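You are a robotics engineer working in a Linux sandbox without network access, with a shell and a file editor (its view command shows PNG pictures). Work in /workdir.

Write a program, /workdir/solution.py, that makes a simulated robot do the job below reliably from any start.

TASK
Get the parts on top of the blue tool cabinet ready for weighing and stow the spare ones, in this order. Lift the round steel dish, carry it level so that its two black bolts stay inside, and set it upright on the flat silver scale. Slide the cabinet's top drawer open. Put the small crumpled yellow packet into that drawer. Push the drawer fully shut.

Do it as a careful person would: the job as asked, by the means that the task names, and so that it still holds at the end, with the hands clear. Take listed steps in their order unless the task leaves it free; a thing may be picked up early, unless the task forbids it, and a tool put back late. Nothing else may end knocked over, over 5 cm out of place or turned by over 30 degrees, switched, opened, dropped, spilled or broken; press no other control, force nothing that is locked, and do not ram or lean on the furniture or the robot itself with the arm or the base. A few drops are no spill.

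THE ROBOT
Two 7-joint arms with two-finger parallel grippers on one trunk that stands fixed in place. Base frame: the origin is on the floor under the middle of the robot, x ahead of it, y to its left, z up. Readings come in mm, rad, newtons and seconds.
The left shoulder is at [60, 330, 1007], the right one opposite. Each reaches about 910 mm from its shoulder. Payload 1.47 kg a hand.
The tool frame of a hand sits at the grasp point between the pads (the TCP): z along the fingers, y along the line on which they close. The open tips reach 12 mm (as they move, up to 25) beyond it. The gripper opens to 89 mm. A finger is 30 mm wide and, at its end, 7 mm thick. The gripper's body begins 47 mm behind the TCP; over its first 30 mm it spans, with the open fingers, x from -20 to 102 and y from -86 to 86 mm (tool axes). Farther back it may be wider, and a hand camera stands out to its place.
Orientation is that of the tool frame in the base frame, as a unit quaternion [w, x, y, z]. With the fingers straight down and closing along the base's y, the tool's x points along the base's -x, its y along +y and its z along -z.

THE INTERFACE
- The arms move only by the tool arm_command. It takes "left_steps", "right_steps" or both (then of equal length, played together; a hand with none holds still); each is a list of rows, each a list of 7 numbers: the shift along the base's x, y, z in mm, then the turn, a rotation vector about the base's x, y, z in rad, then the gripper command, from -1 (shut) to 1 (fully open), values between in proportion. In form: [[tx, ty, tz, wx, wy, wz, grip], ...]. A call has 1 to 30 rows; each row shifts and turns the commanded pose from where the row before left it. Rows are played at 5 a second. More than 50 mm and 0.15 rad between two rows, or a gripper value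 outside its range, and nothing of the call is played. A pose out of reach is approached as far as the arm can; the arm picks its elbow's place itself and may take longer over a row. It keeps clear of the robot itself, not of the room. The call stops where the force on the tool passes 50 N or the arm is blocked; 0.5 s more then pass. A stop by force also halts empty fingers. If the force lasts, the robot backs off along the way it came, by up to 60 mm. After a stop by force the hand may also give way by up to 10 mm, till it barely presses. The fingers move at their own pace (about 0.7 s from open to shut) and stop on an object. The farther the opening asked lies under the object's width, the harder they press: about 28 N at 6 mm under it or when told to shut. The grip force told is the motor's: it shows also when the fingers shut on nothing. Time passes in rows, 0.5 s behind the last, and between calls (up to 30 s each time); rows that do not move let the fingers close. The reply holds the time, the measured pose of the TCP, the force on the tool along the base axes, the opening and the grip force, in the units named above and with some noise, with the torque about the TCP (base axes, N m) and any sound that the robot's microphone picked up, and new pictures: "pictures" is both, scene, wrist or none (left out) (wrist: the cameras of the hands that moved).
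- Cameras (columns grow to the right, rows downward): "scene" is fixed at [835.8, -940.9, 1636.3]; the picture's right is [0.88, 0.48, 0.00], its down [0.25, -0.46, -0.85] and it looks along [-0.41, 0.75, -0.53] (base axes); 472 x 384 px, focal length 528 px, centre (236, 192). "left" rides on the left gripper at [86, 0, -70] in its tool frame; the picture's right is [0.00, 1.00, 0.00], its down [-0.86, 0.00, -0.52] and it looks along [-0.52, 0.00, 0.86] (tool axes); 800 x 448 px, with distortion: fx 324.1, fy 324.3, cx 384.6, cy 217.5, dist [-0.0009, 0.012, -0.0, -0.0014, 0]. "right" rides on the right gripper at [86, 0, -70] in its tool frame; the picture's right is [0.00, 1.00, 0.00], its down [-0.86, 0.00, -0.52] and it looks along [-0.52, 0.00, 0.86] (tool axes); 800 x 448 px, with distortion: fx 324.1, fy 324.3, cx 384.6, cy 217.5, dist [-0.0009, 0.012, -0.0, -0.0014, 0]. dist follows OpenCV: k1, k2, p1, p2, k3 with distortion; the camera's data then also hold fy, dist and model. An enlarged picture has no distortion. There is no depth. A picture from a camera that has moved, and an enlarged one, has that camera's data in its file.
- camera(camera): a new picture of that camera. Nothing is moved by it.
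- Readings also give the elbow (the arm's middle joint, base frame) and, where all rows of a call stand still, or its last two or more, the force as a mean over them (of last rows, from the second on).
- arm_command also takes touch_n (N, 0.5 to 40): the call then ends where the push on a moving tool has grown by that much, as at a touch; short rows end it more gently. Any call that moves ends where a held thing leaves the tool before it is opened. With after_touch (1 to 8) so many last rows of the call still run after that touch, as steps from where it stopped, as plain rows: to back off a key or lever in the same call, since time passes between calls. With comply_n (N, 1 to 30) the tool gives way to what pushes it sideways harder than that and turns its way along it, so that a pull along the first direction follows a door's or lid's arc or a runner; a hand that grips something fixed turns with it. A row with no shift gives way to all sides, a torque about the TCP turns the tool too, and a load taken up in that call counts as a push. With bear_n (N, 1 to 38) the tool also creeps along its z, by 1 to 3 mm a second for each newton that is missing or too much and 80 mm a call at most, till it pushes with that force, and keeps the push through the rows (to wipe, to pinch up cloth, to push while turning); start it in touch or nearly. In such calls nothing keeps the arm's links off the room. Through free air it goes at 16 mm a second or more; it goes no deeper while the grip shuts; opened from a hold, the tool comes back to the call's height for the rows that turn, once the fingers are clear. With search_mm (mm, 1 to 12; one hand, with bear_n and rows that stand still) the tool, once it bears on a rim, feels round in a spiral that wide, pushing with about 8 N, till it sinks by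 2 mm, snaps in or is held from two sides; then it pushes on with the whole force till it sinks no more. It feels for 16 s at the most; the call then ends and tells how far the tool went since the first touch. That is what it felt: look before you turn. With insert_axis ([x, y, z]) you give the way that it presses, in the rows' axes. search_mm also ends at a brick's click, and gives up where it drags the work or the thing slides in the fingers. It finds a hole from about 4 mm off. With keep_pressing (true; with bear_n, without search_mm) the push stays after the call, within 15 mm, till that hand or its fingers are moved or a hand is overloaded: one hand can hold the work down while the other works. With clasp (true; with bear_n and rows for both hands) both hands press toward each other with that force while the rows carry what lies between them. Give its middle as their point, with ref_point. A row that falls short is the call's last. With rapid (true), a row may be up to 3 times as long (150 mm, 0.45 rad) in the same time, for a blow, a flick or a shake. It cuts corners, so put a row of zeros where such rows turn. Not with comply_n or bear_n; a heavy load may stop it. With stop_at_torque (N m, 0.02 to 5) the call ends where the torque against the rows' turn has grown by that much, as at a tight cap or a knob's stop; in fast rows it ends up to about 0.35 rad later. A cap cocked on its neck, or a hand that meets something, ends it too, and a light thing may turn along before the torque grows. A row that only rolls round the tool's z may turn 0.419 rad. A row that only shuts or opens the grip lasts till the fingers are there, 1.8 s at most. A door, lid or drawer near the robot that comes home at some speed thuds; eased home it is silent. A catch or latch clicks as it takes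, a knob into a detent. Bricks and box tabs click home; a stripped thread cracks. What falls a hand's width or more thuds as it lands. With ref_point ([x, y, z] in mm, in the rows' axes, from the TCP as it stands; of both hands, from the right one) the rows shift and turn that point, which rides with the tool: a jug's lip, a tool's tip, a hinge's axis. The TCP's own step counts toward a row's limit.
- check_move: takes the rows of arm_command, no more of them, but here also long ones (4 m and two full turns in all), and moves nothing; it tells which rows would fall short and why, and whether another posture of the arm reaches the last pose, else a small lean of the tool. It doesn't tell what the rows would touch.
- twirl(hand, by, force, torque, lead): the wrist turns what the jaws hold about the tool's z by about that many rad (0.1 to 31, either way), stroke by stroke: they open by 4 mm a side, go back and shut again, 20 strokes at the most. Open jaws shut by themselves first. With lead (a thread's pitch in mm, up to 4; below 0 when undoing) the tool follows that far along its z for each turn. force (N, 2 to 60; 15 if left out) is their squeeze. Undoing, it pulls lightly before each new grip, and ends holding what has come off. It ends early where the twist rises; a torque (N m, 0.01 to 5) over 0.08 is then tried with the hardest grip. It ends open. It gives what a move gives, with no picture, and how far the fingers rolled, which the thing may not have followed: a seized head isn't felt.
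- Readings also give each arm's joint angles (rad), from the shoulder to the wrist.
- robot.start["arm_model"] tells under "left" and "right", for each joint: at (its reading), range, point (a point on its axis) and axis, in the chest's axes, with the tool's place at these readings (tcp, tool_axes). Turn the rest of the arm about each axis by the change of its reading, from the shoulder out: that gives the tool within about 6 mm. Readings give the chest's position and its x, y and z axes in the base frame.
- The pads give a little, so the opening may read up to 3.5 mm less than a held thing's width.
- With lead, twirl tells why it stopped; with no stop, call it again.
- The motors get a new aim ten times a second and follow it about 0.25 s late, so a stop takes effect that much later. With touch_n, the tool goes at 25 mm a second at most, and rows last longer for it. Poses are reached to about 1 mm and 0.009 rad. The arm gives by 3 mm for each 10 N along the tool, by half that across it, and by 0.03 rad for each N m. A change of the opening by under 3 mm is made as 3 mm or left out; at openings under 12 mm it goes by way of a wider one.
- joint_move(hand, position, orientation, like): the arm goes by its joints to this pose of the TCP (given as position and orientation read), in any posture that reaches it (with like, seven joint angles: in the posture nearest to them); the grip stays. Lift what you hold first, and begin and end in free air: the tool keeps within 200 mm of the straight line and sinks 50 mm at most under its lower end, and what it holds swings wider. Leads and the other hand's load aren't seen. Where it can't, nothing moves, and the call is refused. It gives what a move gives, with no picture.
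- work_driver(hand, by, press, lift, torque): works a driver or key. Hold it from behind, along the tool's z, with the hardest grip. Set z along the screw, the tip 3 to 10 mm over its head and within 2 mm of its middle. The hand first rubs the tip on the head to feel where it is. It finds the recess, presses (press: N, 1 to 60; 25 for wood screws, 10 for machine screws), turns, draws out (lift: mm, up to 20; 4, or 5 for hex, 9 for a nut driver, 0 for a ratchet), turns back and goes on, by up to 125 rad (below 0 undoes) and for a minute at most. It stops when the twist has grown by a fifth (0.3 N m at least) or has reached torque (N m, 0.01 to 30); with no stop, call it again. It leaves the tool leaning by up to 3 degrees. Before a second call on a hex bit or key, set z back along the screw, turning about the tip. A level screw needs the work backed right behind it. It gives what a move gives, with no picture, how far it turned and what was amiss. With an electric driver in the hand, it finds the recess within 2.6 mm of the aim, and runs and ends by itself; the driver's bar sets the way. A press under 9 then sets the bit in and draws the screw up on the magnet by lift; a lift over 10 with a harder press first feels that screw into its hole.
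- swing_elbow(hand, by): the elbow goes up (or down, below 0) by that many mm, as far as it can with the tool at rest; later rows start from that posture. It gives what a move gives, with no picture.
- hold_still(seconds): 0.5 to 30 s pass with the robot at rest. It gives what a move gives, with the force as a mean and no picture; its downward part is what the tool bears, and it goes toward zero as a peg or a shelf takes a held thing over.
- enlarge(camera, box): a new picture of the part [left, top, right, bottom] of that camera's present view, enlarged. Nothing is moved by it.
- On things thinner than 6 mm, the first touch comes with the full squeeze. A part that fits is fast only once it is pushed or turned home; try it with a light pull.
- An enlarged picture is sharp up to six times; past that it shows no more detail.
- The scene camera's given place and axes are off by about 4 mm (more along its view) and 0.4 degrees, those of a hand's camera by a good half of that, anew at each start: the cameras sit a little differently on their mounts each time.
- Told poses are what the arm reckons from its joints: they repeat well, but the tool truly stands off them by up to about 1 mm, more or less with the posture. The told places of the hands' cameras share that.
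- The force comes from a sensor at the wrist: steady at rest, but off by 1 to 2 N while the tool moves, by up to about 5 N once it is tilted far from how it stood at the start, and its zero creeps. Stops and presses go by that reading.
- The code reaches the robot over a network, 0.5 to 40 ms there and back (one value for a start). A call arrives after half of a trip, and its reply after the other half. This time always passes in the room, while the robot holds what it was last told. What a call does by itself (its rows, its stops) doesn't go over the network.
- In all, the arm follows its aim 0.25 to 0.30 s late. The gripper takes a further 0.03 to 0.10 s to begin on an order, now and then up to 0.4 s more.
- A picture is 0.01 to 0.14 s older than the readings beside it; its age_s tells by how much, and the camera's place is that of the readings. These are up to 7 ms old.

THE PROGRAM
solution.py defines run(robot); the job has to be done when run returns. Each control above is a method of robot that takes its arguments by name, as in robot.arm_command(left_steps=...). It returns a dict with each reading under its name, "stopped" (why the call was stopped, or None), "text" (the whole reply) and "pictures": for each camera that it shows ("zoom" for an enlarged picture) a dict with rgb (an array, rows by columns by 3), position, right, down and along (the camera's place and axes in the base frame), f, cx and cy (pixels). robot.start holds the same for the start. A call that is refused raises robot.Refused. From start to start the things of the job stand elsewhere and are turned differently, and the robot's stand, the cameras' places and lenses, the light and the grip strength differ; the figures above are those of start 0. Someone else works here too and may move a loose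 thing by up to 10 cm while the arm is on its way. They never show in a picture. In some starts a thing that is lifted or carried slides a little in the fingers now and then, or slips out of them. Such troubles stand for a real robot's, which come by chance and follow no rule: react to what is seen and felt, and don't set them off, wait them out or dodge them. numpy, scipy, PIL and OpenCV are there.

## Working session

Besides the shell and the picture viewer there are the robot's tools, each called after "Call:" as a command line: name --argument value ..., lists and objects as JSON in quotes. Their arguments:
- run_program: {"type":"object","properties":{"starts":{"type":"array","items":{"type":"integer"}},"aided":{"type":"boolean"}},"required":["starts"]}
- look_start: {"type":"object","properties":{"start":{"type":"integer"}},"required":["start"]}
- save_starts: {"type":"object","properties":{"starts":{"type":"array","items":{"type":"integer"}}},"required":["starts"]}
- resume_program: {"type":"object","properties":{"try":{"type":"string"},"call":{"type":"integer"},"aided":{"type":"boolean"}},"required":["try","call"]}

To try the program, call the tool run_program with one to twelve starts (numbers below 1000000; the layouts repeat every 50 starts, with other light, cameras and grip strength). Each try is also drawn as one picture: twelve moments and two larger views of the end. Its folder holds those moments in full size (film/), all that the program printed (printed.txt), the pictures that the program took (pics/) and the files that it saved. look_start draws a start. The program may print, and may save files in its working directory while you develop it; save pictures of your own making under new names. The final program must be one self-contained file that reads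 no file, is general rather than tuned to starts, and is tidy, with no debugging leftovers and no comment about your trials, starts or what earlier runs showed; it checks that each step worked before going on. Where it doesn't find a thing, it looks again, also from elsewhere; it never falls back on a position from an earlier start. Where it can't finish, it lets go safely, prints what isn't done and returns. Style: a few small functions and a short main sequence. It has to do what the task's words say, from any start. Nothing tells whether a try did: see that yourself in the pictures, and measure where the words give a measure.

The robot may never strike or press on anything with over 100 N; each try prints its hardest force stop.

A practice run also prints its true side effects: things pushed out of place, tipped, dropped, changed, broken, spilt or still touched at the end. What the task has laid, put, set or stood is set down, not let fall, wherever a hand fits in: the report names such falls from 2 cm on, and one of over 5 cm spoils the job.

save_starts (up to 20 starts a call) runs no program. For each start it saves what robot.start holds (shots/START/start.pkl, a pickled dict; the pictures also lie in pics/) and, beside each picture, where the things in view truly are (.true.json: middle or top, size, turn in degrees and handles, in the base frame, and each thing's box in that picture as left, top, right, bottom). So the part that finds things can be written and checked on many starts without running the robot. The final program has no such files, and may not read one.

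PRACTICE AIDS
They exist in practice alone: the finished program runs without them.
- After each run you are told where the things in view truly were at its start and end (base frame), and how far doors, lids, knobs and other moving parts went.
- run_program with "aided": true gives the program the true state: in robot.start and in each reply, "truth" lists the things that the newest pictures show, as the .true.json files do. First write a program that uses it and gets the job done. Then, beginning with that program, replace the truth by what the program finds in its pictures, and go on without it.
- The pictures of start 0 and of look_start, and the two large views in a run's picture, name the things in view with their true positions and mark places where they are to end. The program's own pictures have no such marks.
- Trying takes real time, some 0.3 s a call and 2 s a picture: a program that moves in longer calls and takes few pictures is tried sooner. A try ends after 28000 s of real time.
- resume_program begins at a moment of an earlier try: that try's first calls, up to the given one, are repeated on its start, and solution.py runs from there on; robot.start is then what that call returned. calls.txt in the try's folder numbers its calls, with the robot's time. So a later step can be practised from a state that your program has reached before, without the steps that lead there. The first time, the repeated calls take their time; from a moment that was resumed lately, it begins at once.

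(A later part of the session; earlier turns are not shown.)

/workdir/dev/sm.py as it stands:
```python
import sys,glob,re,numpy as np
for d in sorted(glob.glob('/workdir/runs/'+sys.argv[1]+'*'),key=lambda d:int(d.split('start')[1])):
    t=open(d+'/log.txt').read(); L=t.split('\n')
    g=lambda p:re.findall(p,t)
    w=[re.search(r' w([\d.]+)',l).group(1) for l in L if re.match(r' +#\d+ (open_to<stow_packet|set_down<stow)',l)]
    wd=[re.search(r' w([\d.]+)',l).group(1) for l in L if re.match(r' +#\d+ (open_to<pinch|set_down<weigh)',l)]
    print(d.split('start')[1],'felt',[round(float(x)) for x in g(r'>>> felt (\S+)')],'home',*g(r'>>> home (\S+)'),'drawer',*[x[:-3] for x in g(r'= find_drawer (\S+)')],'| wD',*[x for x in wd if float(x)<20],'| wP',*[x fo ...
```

Call:
run_program --starts '[57,62,63,64,65,66,67,68,69,70,71,72]' --aided true

```text
start 57: the program ran to its end; ended at 184 s after 94 calls; force stops 0; side effects: none; picture: runs/022_start57/film.png
truly, at the start (base frame, mm): steel parts dish middle [734.0, -80.0, 977.0], turned 90.0 degrees; bench scale pan top [696.0, 130.0, 978.0], turned 90.0 degrees; top tool cabinet drawer middle [669.0, 0.0, 872.0], slid to 0.0 (shut 0.0, open 375.0); parts packet middle [663.0, 300.0, 979.0], turned -113.0 degrees; bench scale middle [714.0, 130.0, 969.0], turned 90.0 degrees
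truly, at the end (base frame, mm): steel parts dish middle [701.0, 133.0, 995.0], turned 86.0 degrees; bench scale pan top [696.0, 130.0, 978.0], turned 90.0 degrees; top tool cabinet drawer middle [669.0, 0.0, 872.0], slid to -0.0 (shut 0.0, open 375.0); parts packet middle [634.0, 190.0, 871.0], turned -100.0 degrees
truly, parts that move: top tool cabinet drawer slides from 0 (shut) to 375 (open) mm: 0 at the start, 0 to 299.4 on the way, -0 at the end; bench scale tare button slides from 0 (shut) to 2 (open) mm: -0 at the start, -0 to -0 on the way, -0 at the end; second tool cabinet drawer slides from 0 (shut) to 375 (open) mm: 0 at the start, 0 to 0 on the way, 0 at the end; third tool cabinet drawer slides from 0 (shut) to 375 (open) mm: 0 at the start, 0 to 0 on the way, 0 at the end; fourth tool cabinet drawer slides from 0 (shut) to 375 (open) mm: 0 at the start, 0 to 0 on the way, 0 at the end
Done.

start 62: the program ran to its end; ended at 169 s after 93 calls; force stops 0; side effects: none; picture: runs/022_start62/film.png
truly, at the start (base frame, mm): steel parts dish middle [662.0, -230.0, 977.0], turned 90.0 degrees; bench scale pan top [627.0, -20.0, 978.0], turned 90.0 degrees; top tool cabinet drawer middle [669.0, -150.0, 872.0], slid to 0.0 (shut 0.0, open 375.0); parts packet middle [661.0, 112.0, 979.0], turned -7.0 degrees; black bolt middle [651.0, -241.0, 978.0], turned 92.0 degrees; black bolt middle [662.0, -217.0, 978.0], turned 92.0 degrees; bench scale middle [645.0, -20.0, 969.0], turned 90.0 degrees
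truly, at the end (base frame, mm): steel parts dish middle [629.0, -18.0, 995.0], turned 91.0 degrees; bench scale pan top [627.0, -20.0, 978.0], turned 90.0 degrees; top tool cabinet drawer middle [669.0, -150.0, 872.0], slid to -0.0 (shut 0.0, open 375.0); parts packet middle [621.0, 29.0, 871.0], turned 10.0 degrees
truly, parts that move: top tool cabinet drawer slides from 0 (shut) to 375 (open) mm: 0 at the start, 0 to 297.2 on the way, -0 at the end; bench scale tare button slides from 0 (shut) to 2 (open) mm: -0 at the start, -0 to -0 on the way, -0 at the end; second tool cabinet drawer slides from 0 (shut) to 375 (open) mm: 0 at the start, 0 to 0 on the way, 0 at the end; third tool cabinet drawer slides from 0 (shut) to 375 (open) mm: 0 at the start, 0 to 0 on the way, 0 at the end; fourth tool cabinet drawer slides from 0 (shut) to 375 (open) mm: 0 at the start, 0 to 0 on the way, 0 at the end
Done.

start 63: the program ran to its end; ended at 170 s after 93 calls; force stops 0; side effects: none; picture: runs/022_start63/film.png
truly, at the start (base frame, mm): steel parts dish middle [663.0, -130.0, 977.0], turned 90.0 degrees; bench scale pan top [626.0, 80.0, 978.0], turned 90.0 degrees; top tool cabinet drawer middle [669.0, -50.0, 872.0], slid to 0.0 (shut 0.0, open 375.0); parts packet middle [694.0, 222.0, 979.0], turned -106.0 degrees; bench scale middle [644.0, 80.0, 969.0], turned 90.0 degrees; black bolt middle [652.0, -141.0, 978.0], turned 92.0 degrees; black bolt middle [663.0, -117.0, 978.0], turned 92.0 degrees; bench scale tare button middle [730.0, 135.0, 979.0], slid to -0.0 (shut 0.0, open 2.0)
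truly, at the end (base frame, mm): steel parts dish middle [625.0, 84.0, 995.0], turned 89.0 degrees; bench scale pan top [626.0, 80.0, 978.0], turned 90.0 degrees; top tool cabinet drawer middle [669.0, -50.0, 872.0], slid to 0.0 (shut 0.0, open 375.0); parts packet middle [630.0, 131.0, 871.0], turned -105.0 degrees
truly, parts that move: top tool cabinet drawer slides from 0 (shut) to 375 (open) mm: 0 at the start, 0 to 300.1 on the way, 0 at the end; bench scale tare button slides from 0 (shut) to 2 (open) mm: -0 at the start, -0 to -0 on the way, -0 at the end; second tool cabinet drawer slides from 0 (shut) to 375 (open) mm: 0 at the start, 0 to 0 on the way, 0 at the end; third tool cabinet drawer slides from 0 (shut) to 375 (open) mm: 0 at the start, 0 to 0 on the way, 0 at the end; fourth tool cabinet drawer slides from 0 (shut) to 375 (open) mm: 0 at the start, 0 to 0 on the way, 0 at the end
Done.

start 64: the program ran to its end; ended at 170 s after 93 calls; force stops 0; side effects: none; picture: runs/022_start64/film.png
truly, at the start (base frame, mm): steel parts dish middle [728.0, -130.0, 977.0], turned 90.0 degrees; bench scale pan top [690.0, 80.0, 978.0], turned 90.0 degrees; top tool cabinet drawer middle [669.0, -50.0, 872.0], slid to 0.0 (shut 0.0, open 375.0); parts packet middle [866.0, 125.0, 979.0], turned -16.0 degrees; bench scale middle [708.0, 80.0, 969.0], turned 90.0 degrees
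truly, at the end (base frame, mm): steel parts dish middle [694.0, 76.0, 995.0], turned 93.0 degrees; bench scale pan top [690.0, 80.0, 978.0], turned 90.0 degrees; top tool cabinet drawer middle [669.0, -50.0, 872.0], slid to -0.0 (shut 0.0, open 375.0); parts packet middle [708.0, -194.0, 871.0], turned -39.0 degrees
truly, parts that move: top tool cabinet drawer slides from 0 (shut) to 375 (open) mm: 0 at the start, 0 to 298.9 on the way, -0 at the end; second tool cabinet drawer slides from 0 (shut) to 375 (open) mm: 0 at the start, 0 to 0 on the way, 0 at the end; bench scale tare button slides from 0 (shut) to 2 (open) mm: -0 at the start, -0 to -0 on the way, -0 at the end; third tool cabinet drawer slides from 0 (shut) to 375 (open) mm: 0 at the start, 0 to 0 on the way, 0 at the end; fourth tool cabinet drawer slides from 0 (shut) to 375 (open) mm: 0 at the start, 0 to 0 on the way, 0 at the end
Done.

start 65: the program ran to its end; ended at 169 s after 92 calls; force stops 0; side effects: none; picture: runs/022_start65/film.png
truly, at the start (base frame, mm): steel parts dish middle [673.0, -80.0, 977.0], turned 90.0 degrees; bench scale pan top [635.0, 130.0, 978.0], turned 90.0 degrees; top tool cabinet drawer middle [669.0, 0.0, 872.0], slid to 0.0 (shut 0.0, open 375.0); parts packet middle [718.0, 304.0, 979.0], turned 36.0 degrees; bench scale middle [653.0, 130.0, 969.0], turned 90.0 degrees
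truly, at the end (base frame, mm): steel parts dish middle [635.0, 130.0, 995.0], turned 91.0 degrees; bench scale pan top [635.0, 130.0, 978.0], turned 90.0 degrees; top tool cabinet drawer middle [669.0, 0.0, 872.0], slid to 0.0 (shut 0.0, open 375.0)
truly, parts that move: top tool cabinet drawer slides from 0 (shut) to 375 (open) mm: 0 at the start, 0 to 298.5 on the way, 0 at the end; bench scale tare button slides from 0 (shut) to 2 (open) mm: -0 at the start, -0 to -0 on the way, -0 at the end; second tool cabinet drawer slides from 0 (shut) to 375 (open) mm: 0 at the start, 0 to 0 on the way, 0 at the end; third tool cabinet drawer slides from 0 (shut) to 375 (open) mm: 0 at the start, 0 to 0 on the way, 0 at the end; fourth tool cabinet drawer slides from 0 (shut) to 375 (open) mm: 0 at the start, 0 to 0 on the way, 0 at the end
Done.

start 66: the program ran to its end; ended at 169 s after 93 calls; force stops 0; side effects: none; picture: runs/022_start66/film.png
truly, at the start (base frame, mm): steel parts dish middle [684.0, -180.0, 977.0], turned 90.0 degrees; bench scale pan top [646.0, 30.0, 978.0], turned 90.0 degrees; top tool cabinet drawer middle [669.0, -100.0, 872.0], slid to 0.0 (shut 0.0, open 375.0); parts packet middle [639.0, 165.0, 979.0], turned 59.0 degrees; black bolt middle [673.0, -191.0, 978.0], turned 92.0 degrees; black bolt middle [684.0, -167.0, 978.0], turned 92.0 degrees
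truly, at the end (base frame, mm): steel parts dish middle [651.0, 29.0, 995.0], turned 94.0 degrees; bench scale pan top [646.0, 30.0, 978.0], turned 90.0 degrees; top tool cabinet drawer middle [669.0, -100.0, 872.0], slid to 0.0 (shut 0.0, open 375.0); parts packet middle [630.0, 76.0, 871.0], turned 67.0 degrees
truly, parts that move: top tool cabinet drawer slides from 0 (shut) to 375 (open) mm: 0 at the start, 0 to 298.4 on the way, 0 at the end; second tool cabinet drawer slides from 0 (shut) to 375 (open) mm: 0 at the start, 0 to 0 on the way, 0 at the end; bench scale tare button slides from 0 (shut) to 2 (open) mm: -0 at the start, -0 to -0 on the way, -0 at the end; third tool cabinet drawer slides from 0 (shut) to 375 (open) mm: 0 at the start, 0 to 0 on the way, 0 at the end; fourth tool cabinet drawer slides from 0 (shut) to 375 (open) mm: 0 at the start, 0 to 0 on the way, 0 at the end
Done.

start 67: the program ran to its end; ended at 176 s after 94 calls; force stops 0; side effects: none; picture: runs/022_start67/film.png
truly, at the start (base frame, mm): steel parts dish middle [681.0, -80.0, 977.0], turned 90.0 degrees; bench scale pan top [643.0, 130.0, 978.0], turned 90.0 degrees; top tool cabinet drawer middle [669.0, 0.0, 872.0], slid to 0.0 (shut 0.0, open 375.0); parts packet middle [732.0, 277.0, 979.0], turned 86.0 degrees; black bolt middle [670.0, -92.0, 978.0], turned 92.0 degrees; black bolt middle [681.0, -67.0, 978.0], turned 92.0 degrees; bench scale middle [661.0, 130.0, 969.0], turned 90.0 degrees
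truly, at the end (base frame, mm): steel parts dish middle [642.0, 129.0, 995.0], turned 91.0 degrees; bench scale pan top [643.0, 130.0, 978.0], turned 90.0 degrees; top tool cabinet drawer middle [669.0, 0.0, 872.0], slid to 0.0 (shut 0.0, open 375.0); parts packet middle [607.0, 101.0, 871.0], turned 96.0 degrees
truly, parts that move: top tool cabinet drawer slides from 0 (shut) to 375 (open) mm: 0 at the start, 0 to 299.2 on the way, 0 at the end; bench scale tare button slides from 0 (shut) to 2 (open) mm: -0 at the start, -0 to -0 on the way, -0 at the end; second tool cabinet drawer slides from 0 (shut) to 375 (open) mm: 0 at the start, 0 to 0 on the way, 0 at the end; third tool cabinet drawer slides from 0 (shut) to 375 (open) mm: 0 at the start, 0 to 0 on the way, 0 at the end; fourth tool cabinet drawer slides from 0 (shut) to 375 (open) mm: 0 at the start, 0 to 0 on the way, 0 at the end
Done.

start 68: the program ran to its end; ended at 168 s after 93 calls; force stops 0; side effects: none; picture: runs/022_start68/film.png
truly, at the start (base frame, mm): steel parts dish middle [667.0, -180.0, 977.0], turned 90.0 degrees; bench scale pan top [629.0, 30.0, 978.0], turned 90.0 degrees; top tool cabinet drawer middle [669.0, -100.0, 872.0], slid to 0.0 (shut 0.0, open 375.0); parts packet middle [572.0, 201.0, 979.0], turned 159.0 degrees; bench scale middle [647.0, 30.0, 969.0], turned 90.0 degrees
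truly, at the end (base frame, mm): steel parts dish middle [630.0, 31.0, 995.0], turned 89.0 degrees; bench scale pan top [629.0, 30.0, 978.0], turned 90.0 degrees; top tool cabinet drawer middle [669.0, -100.0, 872.0], slid to -0.0 (shut 0.0, open 375.0); parts packet middle [621.0, 108.0, 871.0], turned 154.0 degrees
truly, parts that move: top tool cabinet drawer slides from 0 (shut) to 375 (open) mm: 0 at the start, 0 to 298.7 on the way, -0 at the end; second tool cabinet drawer slides from 0 (shut) to 375 (open) mm: 0 at the start, 0 to 0 on the way, 0 at the end; bench scale tare button slides from 0 (shut) to 2 (open) mm: -0 at the start, -0 to -0 on the way, -0 at the end; third tool cabinet drawer slides from 0 (shut) to 375 (open) mm: 0 at the start, 0 to 0 on the way, 0 at the end; fourth tool cabinet drawer slides from 0 (shut) to 375 (open) mm: 0 at the start, 0 to 0 on the way, 0 at the end
Done.

start 69: the program ran to its end; ended at 169 s after 92 calls; force stops 0; side effects: none; picture: runs/022_start69/film.png
truly, at the start (base frame, mm): steel parts dish middle [735.0, -80.0, 977.0], turned 90.0 degrees; bench scale pan top [697.0, 130.0, 978.0], turned 90.0 degrees; top tool cabinet drawer middle [669.0, 0.0, 872.0], slid to 0.0 (shut 0.0, open 375.0); parts packet middle [875.0, 182.0, 979.0], turned 174.0 degrees; bench scale middle [715.0, 130.0, 969.0], turned 90.0 degrees
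truly, at the end (base frame, mm): steel parts dish middle [700.0, 125.0, 995.0], turned 90.0 degrees; bench scale pan top [697.0, 130.0, 978.0], turned 90.0 degrees; top tool cabinet drawer middle [669.0, 0.0, 872.0], slid to 0.0 (shut 0.0, open 375.0)
truly, parts that move: top tool cabinet drawer slides from 0 (shut) to 375 (open) mm: 0 at the start, 0 to 299.6 on the way, 0 at the end; bench scale tare button slides from 0 (shut) to 2 (open) mm: -0 at the start, -0 to -0 on the way, -0 at the end; second tool cabinet drawer slides from 0 (shut) to 375 (open) mm: 0 at the start, 0 to 0 on the way, 0 at the end; third tool cabinet drawer slides from 0 (shut) to 375 (open) mm: 0 at the start, 0 to 0 on the way, 0 at the end; fourth tool cabinet drawer slides from 0 (shut) to 375 (open) mm: 0 at the start, 0 to 0 on the way, 0 at the end
Done.

start 70: the program ran to its end; ended at 163 s after 93 calls; force stops 0; side effects: none; picture: runs/022_start70/film.png
truly, at the start (base frame, mm): steel parts dish middle [737.0, -130.0, 977.0], turned 90.0 degrees; bench scale pan top [699.0, 80.0, 978.0], turned 90.0 degrees; top tool cabinet drawer middle [669.0, -50.0, 872.0], slid to 0.0 (shut 0.0, open 375.0); parts packet middle [613.0, 229.0, 979.0], turned -61.0 degrees; bench scale middle [717.0, 80.0, 969.0], turned 90.0 degrees
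truly, at the end (base frame, mm): steel parts dish middle [703.0, 81.0, 995.0], turned 94.0 degrees; top tool cabinet drawer middle [669.0, -50.0, 872.0], slid to 0.0 (shut 0.0, open 375.0); parts packet middle [624.0, 129.0, 871.0], turned -59.0 degrees
truly, parts that move: top tool cabinet drawer slides from 0 (shut) to 375 (open) mm: 0 at the start, 0 to 298.4 on the way, 0 at the end; second tool cabinet drawer slides from 0 (shut) to 375 (open) mm: 0 at the start, 0 to 0 on the way, 0 at the end; bench scale tare button slides from 0 (shut) to 2 (open) mm: -0 at the start, -0 to -0 on the way, -0 at the end; third tool cabinet drawer slides from 0 (shut) to 375 (open) mm: 0 at the start, 0 to 0 on the way, 0 at the end; fourth tool cabinet drawer slides from 0 (shut) to 375 (open) mm: 0 at the start, 0 to 0 on the way, 0 at the end
Done.

start 71: the program ran to its end; ended at 171 s after 93 calls; force stops 0; side effects: none; picture: runs/022_start71/film.png
truly, at the start (base frame, mm): steel parts dish middle [663.0, -180.0, 977.0], turned 90.0 degrees; bench scale pan top [626.0, 30.0, 978.0], turned 90.0 degrees; top tool cabinet drawer middle [669.0, -100.0, 872.0], slid to 0.0 (shut 0.0, open 375.0); parts packet middle [802.0, 92.0, 979.0], turned -51.0 degrees; bench scale middle [644.0, 30.0, 969.0], turned 90.0 degrees; bench scale tare button middle [730.0, 85.0, 979.0], slid to -0.0 (shut 0.0, open 2.0); black bolt middle [652.0, -191.0, 978.0], turned 92.0 degrees; black bolt middle [663.0, -167.0, 978.0], turned 92.0 degrees
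truly, at the end (base frame, mm): steel parts dish middle [625.0, 29.0, 995.0], turned 89.0 degrees; bench scale pan top [626.0, 30.0, 978.0], turned 90.0 degrees; top tool cabinet drawer middle [669.0, -100.0, 872.0], slid to 0.0 (shut 0.0, open 375.0); parts packet middle [635.0, 38.0, 871.0], turned -43.0 degrees
truly, parts that move: top tool cabinet drawer slides from 0 (shut) to 375 (open) mm: 0 at the start, 0 to 299.2 on the way, 0 at the end; bench scale tare button slides from 0 (shut) to 2 (open) mm: -0 at the start, -0 to -0 on the way, -0 at the end; second tool cabinet drawer slides from 0 (shut) to 375 (open) mm: 0 at the start, 0 to 0 on the way, 0 at the end; third tool cabinet drawer slides from 0 (shut) to 375 (open) mm: 0 at the start, 0 to 0 on the way, 0 at the end; fourth tool cabinet drawer slides from 0 (shut) to 375 (open) mm: 0 at the start, 0 to 0 on the way, 0 at the end
Done.

start 72: the program ran to its end; ended at 174 s after 93 calls; force stops 0; side effects: none; picture: runs/022_start72/film.png
truly, at the start (base frame, mm): steel parts dish middle [715.0, -130.0, 977.0], turned 90.0 degrees; bench scale pan top [677.0, 80.0, 978.0], turned 90.0 degrees; top tool cabinet drawer middle [719.0, -50.0, 872.0], slid to 0.0 (shut 0.0, open 375.0); parts packet middle [650.0, 205.0, 979.0], turned 97.0 degrees; black bolt middle [704.0, -141.0, 978.0], turned 92.0 degrees; black bolt middle [715.0, -117.0, 978.0], turned 92.0 degrees; bench scale middle [695.0, 80.0, 969.0], turned 90.0 degrees
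truly, at the end (base frame, mm): steel parts dish middle [677.0, 80.0, 995.0], turned 91.0 degrees; bench scale pan top [677.0, 80.0, 978.0], turned 90.0 degrees; top tool cabinet drawer middle [719.0, -50.0, 872.0], slid to 0.0 (shut 0.0, open 375.0); parts packet middle [674.0, 124.0, 871.0], turned 138.0 degrees
truly, parts that move: top tool cabinet drawer slides from 0 (shut) to 375 (open) mm: 0 at the start, 0 to 298.5 on the way, 0 at the end; second tool cabinet drawer slides from 0 (shut) to 375 (open) mm: 0 at the start, 0 to 0 on the way, 0 at the end; bench scale tare button slides from 0 (shut) to 2 (open) mm: -0 at the start, -0 to -0 on the way, -0 at the end; third tool cabinet drawer slides from 0 (shut) to 375 (open) mm: 0 at the start, 0 to 0 on the way, 0 at the end; fourth tool cabinet drawer slides from 0 (shut) to 375 (open) mm: 0 at the start, 0 to 0 on the way, 0 at the end
Done.
```

```bash
cd /workdir; python3 dev/sm.py 022
```

```text
57 felt [-5] home 1.0 drawer 0 168 303 303 0 | wD 4.0 4.0 | wP 38.5 38.5 | bolts 894 943 956 | P [634,190,871] 
62 felt [-3] home 1.2 drawer 0 165 298 299 1 | wD 5.1 5.1 | wP 44.9 44.5 | bolts 884 907 906 | P [621,29,871] 
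63 felt [4] home 1.3 drawer -5 159 294 294 -4 | wD 4.8 4.8 | wP 34.3 34.3 | bolts 905 873 897 | P [630,131,871] 
64 felt [-4] home 1.7 drawer 0 164 299 299 0 | wD 5.8 5.8 | wP 42.2 42.2 | bolts 920 967 969 | P [708,-194,871] 
65 felt [3] home 0.7 drawer -4 161 292 293 -3 | wD 5.2 5.2 | wP 32.5 32.5 | bolts 824 856 870 | P [631,215,871] 
66 felt [-3] home 0.6 drawer 0 163 296 296 0 | wD 5.5 5.2 | wP 34.8 34.5 | bolts 882 931 908 | P [630,76,871] 
67 felt [2] home 1.7 drawer -1 164 299 300 -2 | wD 5.3 5.3 | wP 33.1 33.1 | bolts 854 896 903 | P [607,101,871] 
68 felt [0] home 1.6 drawer -1 164 299 300 -1 | wD 5.6 5.6 | wP 40.3 40.3 | bolts 910 1042 1061 | P [621,108,871] 
69 felt [-7] home 1.2 drawer 2 164 297 297 2 | wD 4.8 4.8 | wP 41.6 41.6 | bolts 812 864 855 | P [718,-145,871] 
70 felt [-5] home 0.9 drawer 1 167 301 301 1 | wD 5.7 5.7 | wP 44.4 44.4 | bolts 941 981 973 | P [624,129,871] 
71 felt [-1] home 1.2 drawer 0 164 297 297 0 | wD 5.6 5.6 | wP 43.8 42.7 | bolts 812 846 842 | P [635,38,871] 
72 felt [2] home 1.2 drawer -2 161 295 295 -1 | wD 5.6 5.6 | wP 43.6 41.2 | bolts 842 845 872 | P [674,124,871] 
```

Call:
run_program --starts '[73,74,75,76,77,78,79,80,81,82,83,84]' --aided true

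```text
start 73: the program ran to its end; ended at 175 s after 93 calls; force stops 0; side effects: none; picture: runs/023_start73/film.png
truly, at the start (base frame, mm): steel parts dish middle [772.0, -130.0, 977.0], turned 90.0 degrees; bench scale pan top [734.0, 80.0, 978.0], turned 90.0 degrees; top tool cabinet drawer middle [719.0, -50.0, 872.0], slid to 0.0 (shut 0.0, open 375.0); parts packet middle [682.0, 252.0, 979.0], turned -33.0 degrees; bench scale middle [752.0, 80.0, 969.0], turned 90.0 degrees
truly, at the end (base frame, mm): steel parts dish middle [737.0, 85.0, 995.0], turned 93.0 degrees; bench scale pan top [734.0, 80.0, 978.0], turned 90.0 degrees; top tool cabinet drawer middle [719.0, -50.0, 872.0], slid to 0.0 (shut 0.0, open 375.0); parts packet middle [671.0, 136.0, 871.0], turned 7.0 degrees
truly, parts that move: top tool cabinet drawer slides from 0 (shut) to 375 (open) mm: 0 at the start, 0 to 299.5 on the way, 0 at the end; second tool cabinet drawer slides from 0 (shut) to 375 (open) mm: 0 at the start, 0 to 0 on the way, 0 at the end; bench scale tare button slides from 0 (shut) to 2 (open) mm: -0 at the start, -0 to -0 on the way, -0 at the end; third tool cabinet drawer slides from 0 (shut) to 375 (open) mm: 0 at the start, 0 to 0 on the way, 0 at the end; fourth tool cabinet drawer slides from 0 (shut) to 375 (open) mm: 0 at the start, 0 to 0 on the way, 0 at the end
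Done.

start 74: the program ran to its end; ended at 166 s after 93 calls; force stops 0; side effects: none; picture: runs/023_start74/film.png
truly, at the start (base frame, mm): steel parts dish middle [668.0, -130.0, 977.0], turned 90.0 degrees; bench scale pan top [630.0, 80.0, 978.0], turned 90.0 degrees; top tool cabinet drawer middle [669.0, -50.0, 872.0], slid to 0.0 (shut 0.0, open 375.0); parts packet middle [602.0, 251.0, 979.0], turned -123.0 degrees; bench scale middle [648.0, 80.0, 969.0], turned 90.0 degrees
truly, at the end (base frame, mm): steel parts dish middle [631.0, 81.0, 995.0], turned 92.0 degrees; bench scale pan top [630.0, 80.0, 978.0], turned 90.0 degrees; top tool cabinet drawer middle [669.0, -50.0, 872.0], slid to 0.0 (shut 0.0, open 375.0); parts packet middle [633.0, 135.0, 871.0], turned -68.0 degrees
truly, parts that move: top tool cabinet drawer slides from 0 (shut) to 375 (open) mm: 0 at the start, 0 to 299.1 on the way, 0 at the end; second tool cabinet drawer slides from 0 (shut) to 375 (open) mm: 0 at the start, 0 to 0 on the way, 0 at the end; bench scale tare button slides from 0 (shut) to 2 (open) mm: -0 at the start, -0 to -0 on the way, -0 at the end; third tool cabinet drawer slides from 0 (shut) to 375 (open) mm: 0 at the start, 0 to 0 on the way, 0 at the end; fourth tool cabinet drawer slides from 0 (shut) to 375 (open) mm: 0 at the start, 0 to 0 on the way, 0 at the end
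Done.

start 75: the program ran to its end; ended at 170 s after 93 calls; force stops 0; side effects: none; picture: runs/023_start75/film.png
truly, at the start (base frame, mm): steel parts dish middle [666.0, -130.0, 977.0], turned 90.0 degrees; bench scale pan top [628.0, 80.0, 978.0], turned 90.0 degrees; top tool cabinet drawer middle [669.0, -50.0, 872.0], slid to 0.0 (shut 0.0, open 375.0); parts packet middle [645.0, 231.0, 979.0], turned -145.0 degrees; black bolt middle [655.0, -142.0, 978.0], turned 92.0 degrees; black bolt middle [666.0, -117.0, 978.0], turned 92.0 degrees
truly, at the end (base frame, mm): steel parts dish middle [626.0, 81.0, 995.0], turned 92.0 degrees; bench scale pan top [628.0, 80.0, 978.0], turned 90.0 degrees; top tool cabinet drawer middle [669.0, -50.0, 872.0], slid to 0.0 (shut 0.0, open 375.0); parts packet middle [623.0, 130.0, 871.0], turned -139.0 degrees
truly, parts that move: top tool cabinet drawer slides from 0 (shut) to 375 (open) mm: 0 at the start, 0 to 299.1 on the way, 0 at the end; second tool cabinet drawer slides from 0 (shut) to 375 (open) mm: 0 at the start, 0 to 0 on the way, 0 at the end; bench scale tare button slides from 0 (shut) to 2 (open) mm: -0 at the start, -0 to -0 on the way, -0 at the end; third tool cabinet drawer slides from 0 (shut) to 375 (open) mm: 0 at the start, 0 to 0 on the way, 0 at the end; fourth tool cabinet drawer slides from 0 (shut) to 375 (open) mm: 0 at the start, 0 to 0 on the way, 0 at the end
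Done.

start 76: the program ran to its end; ended at 173 s after 93 calls; force stops 0; side effects: none; picture: runs/023_start76/film.png
truly, at the start (base frame, mm): steel parts dish middle [737.0, -130.0, 977.0], turned 90.0 degrees; bench scale pan top [699.0, 80.0, 978.0], turned 90.0 degrees; top tool cabinet drawer middle [669.0, -50.0, 872.0], slid to 0.0 (shut 0.0, open 375.0); parts packet middle [889.0, 154.0, 979.0], turned 66.0 degrees; black bolt middle [726.0, -142.0, 978.0], turned 92.0 degrees; black bolt middle [737.0, -117.0, 978.0], turned 92.0 degrees; bench scale middle [717.0, 80.0, 969.0], turned 90.0 degrees
truly, at the end (base frame, mm): steel parts dish middle [699.0, 81.0, 995.0], turned 91.0 degrees; bench scale pan top [699.0, 80.0, 978.0], turned 90.0 degrees; top tool cabinet drawer middle [669.0, -50.0, 872.0], slid to 0.0 (shut 0.0, open 375.0); parts packet middle [699.0, -191.0, 871.0], turned 42.0 degrees
truly, parts that move: top tool cabinet drawer slides from 0 (shut) to 375 (open) mm: 0 at the start, 0 to 298.5 on the way, 0 at the end; second tool cabinet drawer slides from 0 (shut) to 375 (open) mm: 0 at the start, 0 to 0 on the way, 0 at the end; bench scale tare button slides from 0 (shut) to 2 (open) mm: -0 at the start, -0 to -0 on the way, -0 at the end; third tool cabinet drawer slides from 0 (shut) to 375 (open) mm: 0 at the start, 0 to 0 on the way, 0 at the end; fourth tool cabinet drawer slides from 0 (shut) to 375 (open) mm: 0 at the start, 0 to 0 on the way, 0 at the end
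Done.

start 77: the program ran to its end; ended at 188 s after 104 calls; force stops 0; side effects: none; picture: runs/023_start77/film.png
truly, at the start (base frame, mm): steel parts dish middle [780.0, -130.0, 977.0], turned 90.0 degrees; bench scale pan top [742.0, 80.0, 978.0], turned 90.0 degrees; top tool cabinet drawer middle [719.0, -50.0, 872.0], slid to 0.0 (shut 0.0, open 375.0); parts packet middle [908.0, 230.0, 979.0], turned -7.0 degrees
truly, at the end (base frame, mm): steel parts dish middle [743.0, 78.0, 995.0], turned 91.0 degrees; bench scale pan top [742.0, 80.0, 978.0], turned 90.0 degrees; top tool cabinet drawer middle [719.0, -50.0, 872.0], slid to 0.0 (shut 0.0, open 375.0); parts packet middle [758.0, -193.0, 871.0], turned -47.0 degrees
truly, parts that move: top tool cabinet drawer slides from 0 (shut) to 375 (open) mm: 0 at the start, 0 to 297.7 on the way, 0 at the end; second tool cabinet drawer slides from 0 (shut) to 375 (open) mm: 0 at the start, 0 to 0 on the way, 0 at the end; bench scale tare button slides from 0 (shut) to 2 (open) mm: -0 at the start, -0 to -0 on the way, -0 at the end; third tool cabinet drawer slides from 0 (shut) to 375 (open) mm: 0 at the start, 0 to 0 on the way, 0 at the end; fourth tool cabinet drawer slides from 0 (shut) to 375 (open) mm: 0 at the start, 0 to 0 on the way, 0 at the end
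Looking again: the packet is no longer where it was.
#82 ['set_down', 'stow_packet'] the left wrist leant on something, up to 56 N
#82 ['set_down', 'stow_packet'] hardest press of base, trunk or arm so far: 55 N
#82 ['set_down', 'stow_packet'] stopped in row 7 (left hand): the arm was blocked (hand on something outside); the commanded pose is now the measured one
#83 ['open_to', 'set_down'] the left wrist leant on something, up to 17 N
#83 ['open_to', 'set_down'] hardest press of base, trunk or arm so far: 55 N
#84 ['back_off', 'set_down'] the left wrist leant on something, up to 5 N
#84 ['back_off', 'set_down'] hardest press of base, trunk or arm so far: 55 N
#85 ['rise', 'park'] hardest press of base, trunk or arm so far: 55 N
#86 ['swing_to', 'park'] hardest press of base, trunk or arm so far: 55 N
#87 ['swing_to', 'view'] hardest press of base, trunk or arm so far: 55 N
#89 ['swing_to', 'view'] hardest press of base, trunk or arm so far: 55 N
#91 ['swing_to', 'ready'] hardest press of base, trunk or arm so far: 55 N
#92 ['open_to', 'shut_drawer'] hardest press of base, trunk or arm so far: 55 N
#93 ['go', 'shut_drawer'] hardest press of base, trunk or arm so far: 55 N
#94 ['go', 'shut_drawer'] hardest press of base, trunk or arm so far: 55 N
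#95 ['go', 'shut_drawer'] hardest press of base, trunk or arm so far: 55 N
#96 ['shut_drawer'] hardest press of base, trunk or arm so far: 55 N
#97 ['shut_drawer'] hardest press of base, trunk or arm so far: 55 N
#98 ['rise', 'use'] hardest press of base, trunk or arm so far: 55 N
#99 ['swing_to', 'view'] hardest press of base, trunk or arm so far: 55 N
#100 ['open_to', 'view'] hardest press of base, trunk or arm so far: 55 N
#102 ['swing_to', 'view'] hardest press of base, trunk or arm so far: 55 N
Done.
#104 ['swing_to', 'park'] hardest press of base, trunk or arm so far: 55 N

start 78: the program ran to its end; ended at 144 s after 83 calls; force stops 0; side effects: none; picture: runs/023_start78/film.png
truly, at the start (base frame, mm): steel parts dish middle [647.0, 392.0, 977.0], turned 135.0 degrees; bench scale pan top [472.0, 514.0, 978.0], turned 135.0 degrees; top tool cabinet drawer middle [544.0, 402.0, 872.0], slid to 0.0 (shut 0.0, open 375.0); parts packet middle [301.0, 578.0, 979.0], turned -141.0 degrees; bench scale middle [484.0, 527.0, 969.0], turned 135.0 degrees; black bolt middle [638.0, 401.0, 978.0], turned 137.0 degrees; bench scale tare button middle [506.0, 626.0, 979.0], slid to -0.0 (shut 0.0, open 2.0); black bolt middle [648.0, 377.0, 978.0], turned 137.0 degrees; second tool cabinet drawer middle [544.0, 402.0, 779.0], slid to 0.0 (shut 0.0, open 375.0)
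truly, at the end (base frame, mm): steel parts dish middle [472.0, 515.0, 995.0], turned 136.0 degrees; bench scale pan top [472.0, 514.0, 978.0], turned 135.0 degrees; top tool cabinet drawer middle [544.0, 402.0, 872.0], slid to 0.0 (shut 0.0, open 375.0); black bolt middle [463.0, 524.0, 996.0], turned 137.0 degrees; black bolt middle [472.0, 499.0, 996.0], turned 137.0 degrees; bench scale middle [484.0, 527.0, 969.0], turned 135.0 degrees; bench scale tare button middle [506.0, 626.0, 979.0], slid to -0.0 (shut 0.0, open 2.0)
truly, parts that move: top tool cabinet drawer slides from 0 (shut) to 375 (open) mm: 0 at the start, 0 to 151.6 on the way, 0 at the end; bench scale tare button slides from 0 (shut) to 2 (open) mm: -0 at the start, -0 to -0 on the way, -0 at the end; second tool cabinet drawer slides from 0 (shut) to 375 (open) mm: 0 at the start, 0 to 0 on the way, 0 at the end; third tool cabinet drawer slides from 0 (shut) to 375 (open) mm: 0 at the start, 0 to 0 on the way, 0 at the end; fourth tool cabinet drawer slides from 0 (shut) to 375 (open) mm: 0 at the start, 0 to 0 on the way, 0 at the end
Done.

start 79: the program ran to its end; ended at 173 s after 93 calls; force stops 0; side effects: none; picture: runs/023_start79/film.png
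truly, at the start (base frame, mm): steel parts dish middle [732.0, -130.0, 977.0], turned 90.0 degrees; bench scale pan top [694.0, 80.0, 978.0], turned 90.0 degrees; top tool cabinet drawer middle [669.0, -50.0, 872.0], slid to 0.0 (shut 0.0, open 375.0); parts packet middle [817.0, 237.0, 979.0], turned -119.0 degrees; black bolt middle [721.0, -142.0, 978.0], turned 92.0 degrees; black bolt middle [732.0, -117.0, 978.0], turned 92.0 degrees; bench scale middle [712.0, 80.0, 969.0], turned 90.0 degrees
truly, at the end (base frame, mm): steel parts dish middle [691.0, 81.0, 995.0], turned 89.0 degrees; bench scale pan top [694.0, 80.0, 978.0], turned 90.0 degrees; top tool cabinet drawer middle [669.0, -50.0, 872.0], slid to -0.0 (shut 0.0, open 375.0); parts packet middle [697.0, -188.0, 871.0], turned -129.0 degrees
truly, parts that move: top tool cabinet drawer slides from 0 (shut) to 375 (open) mm: 0 at the start, 0 to 298.2 on the way, -0 at the end; second tool cabinet drawer slides from 0 (shut) to 375 (open) mm: 0 at the start, 0 to 0 on the way, 0 at the end; bench scale tare button slides from 0 (shut) to 2 (open) mm: -0 at the start, -0 to -0 on the way, -0 at the end; third tool cabinet drawer slides from 0 (shut) to 375 (open) mm: 0 at the start, 0 to 0 on the way, 0 at the end; fourth tool cabinet drawer slides from 0 (shut) to 375 (open) mm: 0 at the start, 0 to 0 on the way, 0 at the end
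Done.

start 80: the program ran to its end; ended at 177 s after 94 calls; force stops 0; side effects: none; picture: runs/023_start80/film.png
truly, at the start (base frame, mm): steel parts dish middle [700.0, -109.0, 977.0], turned 90.0 degrees; bench scale pan top [662.0, 101.0, 978.0], turned 90.0 degrees; top tool cabinet drawer middle [669.0, -50.0, 872.0], slid to 0.0 (shut 0.0, open 375.0); parts packet middle [749.0, 230.0, 979.0], turned 175.0 degrees; black bolt middle [689.0, -121.0, 978.0], turned 92.0 degrees
truly, at the end (base frame, mm): steel parts dish middle [660.0, 102.0, 995.0], turned 91.0 degrees; bench scale pan top [662.0, 101.0, 978.0], turned 90.0 degrees; top tool cabinet drawer middle [669.0, -50.0, 872.0], slid to 0.0 (shut 0.0, open 375.0); parts packet middle [625.0, 127.0, 871.0], turned -133.0 degrees
truly, parts that move: top tool cabinet drawer slides from 0 (shut) to 375 (open) mm: 0 at the start, 0 to 298.4 on the way, 0 at the end; bench scale tare button slides from 0 (shut) to 2 (open) mm: -0 at the start, -0 to -0 on the way, -0 at the end; second tool cabinet drawer slides from 0 (shut) to 375 (open) mm: 0 at the start, 0 to 0 on the way, 0 at the end; third tool cabinet drawer slides from 0 (shut) to 375 (open) mm: 0 at the start, 0 to 0 on the way, 0 at the end; fourth tool cabinet drawer slides from 0 (shut) to 375 (open) mm: 0 at the start, 0 to 0 on the way, 0 at the end
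Done.

start 81: the program ran to its end; ended at 169 s after 93 calls; force stops 0; side effects: none; picture: runs/023_start81/film.png
truly, at the start (base frame, mm): steel parts dish middle [700.0, -108.0, 977.0], turned 90.0 degrees; bench scale pan top [662.0, 102.0, 978.0], turned 90.0 degrees; top tool cabinet drawer middle [669.0, -50.0, 872.0], slid to 0.0 (shut 0.0, open 375.0); parts packet middle [734.0, 254.0, 979.0], turned -73.0 degrees; bench scale middle [680.0, 102.0, 969.0], turned 90.0 degrees; black bolt middle [689.0, -119.0, 978.0], turned 92.0 degrees; black bolt middle [700.0, -95.0, 978.0], turned 92.0 degrees
truly, at the end (base frame, mm): steel parts dish middle [664.0, 100.0, 995.0], turned 90.0 degrees; bench scale pan top [662.0, 102.0, 978.0], turned 90.0 degrees; top tool cabinet drawer middle [669.0, -50.0, 872.0], slid to 0.0 (shut 0.0, open 375.0); parts packet middle [631.0, 128.0, 871.0], turned -22.0 degrees
truly, parts that move: top tool cabinet drawer slides from 0 (shut) to 375 (open) mm: 0 at the start, 0 to 299.7 on the way, 0 at the end; second tool cabinet drawer slides from 0 (shut) to 375 (open) mm: 0 at the start, 0 to 0 on the way, 0 at the end; bench scale tare button slides from 0 (shut) to 2 (open) mm: -0 at the start, -0 to -0 on the way, -0 at the end; third tool cabinet drawer slides from 0 (shut) to 375 (open) mm: 0 at the start, 0 to 0 on the way, 0 at the end; fourth tool cabinet drawer slides from 0 (shut) to 375 (open) mm: 0 at the start, 0 to 0 on the way, 0 at the end
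Done.

start 82: the program ran to its end; ended at 166 s after 93 calls; force stops 0; side effects: none; picture: runs/023_start82/film.png
truly, at the start (base frame, mm): steel parts dish middle [725.0, -180.0, 977.0], turned 90.0 degrees; bench scale pan top [687.0, 30.0, 978.0], turned 90.0 degrees; top tool cabinet drawer middle [669.0, -100.0, 872.0], slid to 0.0 (shut 0.0, open 375.0); parts packet middle [579.0, 194.0, 979.0], turned 97.0 degrees; bench scale middle [705.0, 30.0, 969.0], turned 90.0 degrees; black bolt middle [714.0, -191.0, 978.0], turned 92.0 degrees
truly, at the end (base frame, mm): steel parts dish middle [687.0, 31.0, 995.0], turned 97.0 degrees; bench scale pan top [687.0, 30.0, 978.0], turned 90.0 degrees; top tool cabinet drawer middle [669.0, -100.0, 872.0], slid to 0.0 (shut 0.0, open 375.0); parts packet middle [619.0, 116.0, 871.0], turned 75.0 degrees
truly, parts that move: top tool cabinet drawer slides from 0 (shut) to 375 (open) mm: 0 at the start, 0 to 298.4 on the way, 0 at the end; second tool cabinet drawer slides from 0 (shut) to 375 (open) mm: 0 at the start, 0 to 0 on the way, 0 at the end; bench scale tare button slides from 0 (shut) to 2 (open) mm: -0 at the start, -0 to -0 on the way, -0 at the end; third tool cabinet drawer slides from 0 (shut) to 375 (open) mm: 0 at the start, 0 to 0 on the way, 0 at the end; fourth tool cabinet drawer slides from 0 (shut) to 375 (open) mm: 0 at the start, 0 to 0 on the way, 0 at the end
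Done.

start 83: the program ran to its end; ended at 187 s after 106 calls; force stops 0; side effects: none; picture: runs/023_start83/film.png
truly, at the start (base frame, mm): steel parts dish middle [428.0, -612.0, 977.0], turned 45.0 degrees; bench scale pan top [549.0, -436.0, 978.0], turned 45.0 degrees; top tool cabinet drawer middle [438.0, -509.0, 872.0], slid to 0.0 (shut 0.0, open 375.0); parts packet middle [675.0, -371.0, 979.0], turned 157.0 degrees; black bolt middle [437.0, -603.0, 978.0], turned 47.0 degrees; black bolt middle [412.0, -612.0, 978.0], turned 47.0 degrees; bench scale middle [562.0, -449.0, 969.0], turned 45.0 degrees; bench scale tare button middle [662.0, -471.0, 979.0], slid to -0.0 (shut 0.0, open 2.0)
truly, at the end (base frame, mm): steel parts dish middle [545.0, -441.0, 995.0], turned 47.0 degrees; bench scale pan top [549.0, -436.0, 978.0], turned 45.0 degrees; top tool cabinet drawer middle [438.0, -509.0, 872.0], slid to 0.0 (shut 0.0, open 375.0); parts packet middle [579.0, -345.0, 871.0], turned 124.0 degrees; oil can middle [449.0, -874.0, 1053.0], turned 65.0 degrees; black bolt middle [530.0, -441.0, 996.0], turned 48.0 degrees; black bolt middle [554.0, -432.0, 996.0], turned 47.0 degrees
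truly, parts that move: top tool cabinet drawer slides from 0 (shut) to 375 (open) mm: 0 at the start, 0 to 150.4 on the way, 0 at the end; bench scale tare button slides from 0 (shut) to 2 (open) mm: -0 at the start, -0 to -0 on the way, -0 at the end; second tool cabinet drawer slides from 0 (shut) to 375 (open) mm: 0 at the start, 0 to 0 on the way, 0 at the end; third tool cabinet drawer slides from 0 (shut) to 375 (open) mm: 0 at the start, 0 to 0 on the way, 0 at the end; fourth tool cabinet drawer slides from 0 (shut) to 375 (open) mm: 0 at the start, 0 to 0 on the way, 0 at the end
joint_move refused
Looking again: the packet is no longer where it was.
Looking again: the packet is no longer where it was.
joint_move refused
joint_move refused
#88 ['swing_to', 'view'] right hand out of reach, approached as far as the arm can: row 1 (row 1: joint 5, 6 at its end (1 is at the shoulder); short by 0.0 mm and 0.052 rad)
Done.

start 84: the program ran to its end; ended at 170 s after 93 calls; force stops 0; side effects: none; picture: runs/023_start84/film.png
truly, at the start (base frame, mm): steel parts dish middle [787.0, -180.0, 977.0], turned 90.0 degrees; bench scale pan top [749.0, 30.0, 978.0], turned 90.0 degrees; top tool cabinet drawer middle [719.0, -100.0, 872.0], slid to 0.0 (shut 0.0, open 375.0); parts packet middle [810.0, 167.0, 979.0], turned -52.0 degrees
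truly, at the end (base frame, mm): steel parts dish middle [749.0, 29.0, 995.0], turned 90.0 degrees; bench scale pan top [749.0, 30.0, 978.0], turned 90.0 degrees; top tool cabinet drawer middle [719.0, -100.0, 872.0], slid to 0.0 (shut 0.0, open 375.0); parts packet middle [676.0, 78.0, 871.0], turned 1.0 degrees
truly, parts that move: top tool cabinet drawer slides from 0 (shut) to 375 (open) mm: 0 at the start, 0 to 298.7 on the way, 0 at the end; second tool cabinet drawer slides from 0 (shut) to 375 (open) mm: 0 at the start, 0 to 0 on the way, 0 at the end; bench scale tare button slides from 0 (shut) to 2 (open) mm: -0 at the start, -0 to -0 on the way, -0 at the end; third tool cabinet drawer slides from 0 (shut) to 375 (open) mm: 0 at the start, 0 to 0 on the way, 0 at the end; fourth tool cabinet drawer slides from 0 (shut) to 375 (open) mm: 0 at the start, 0 to 0 on the way, 0 at the end
Done.
```

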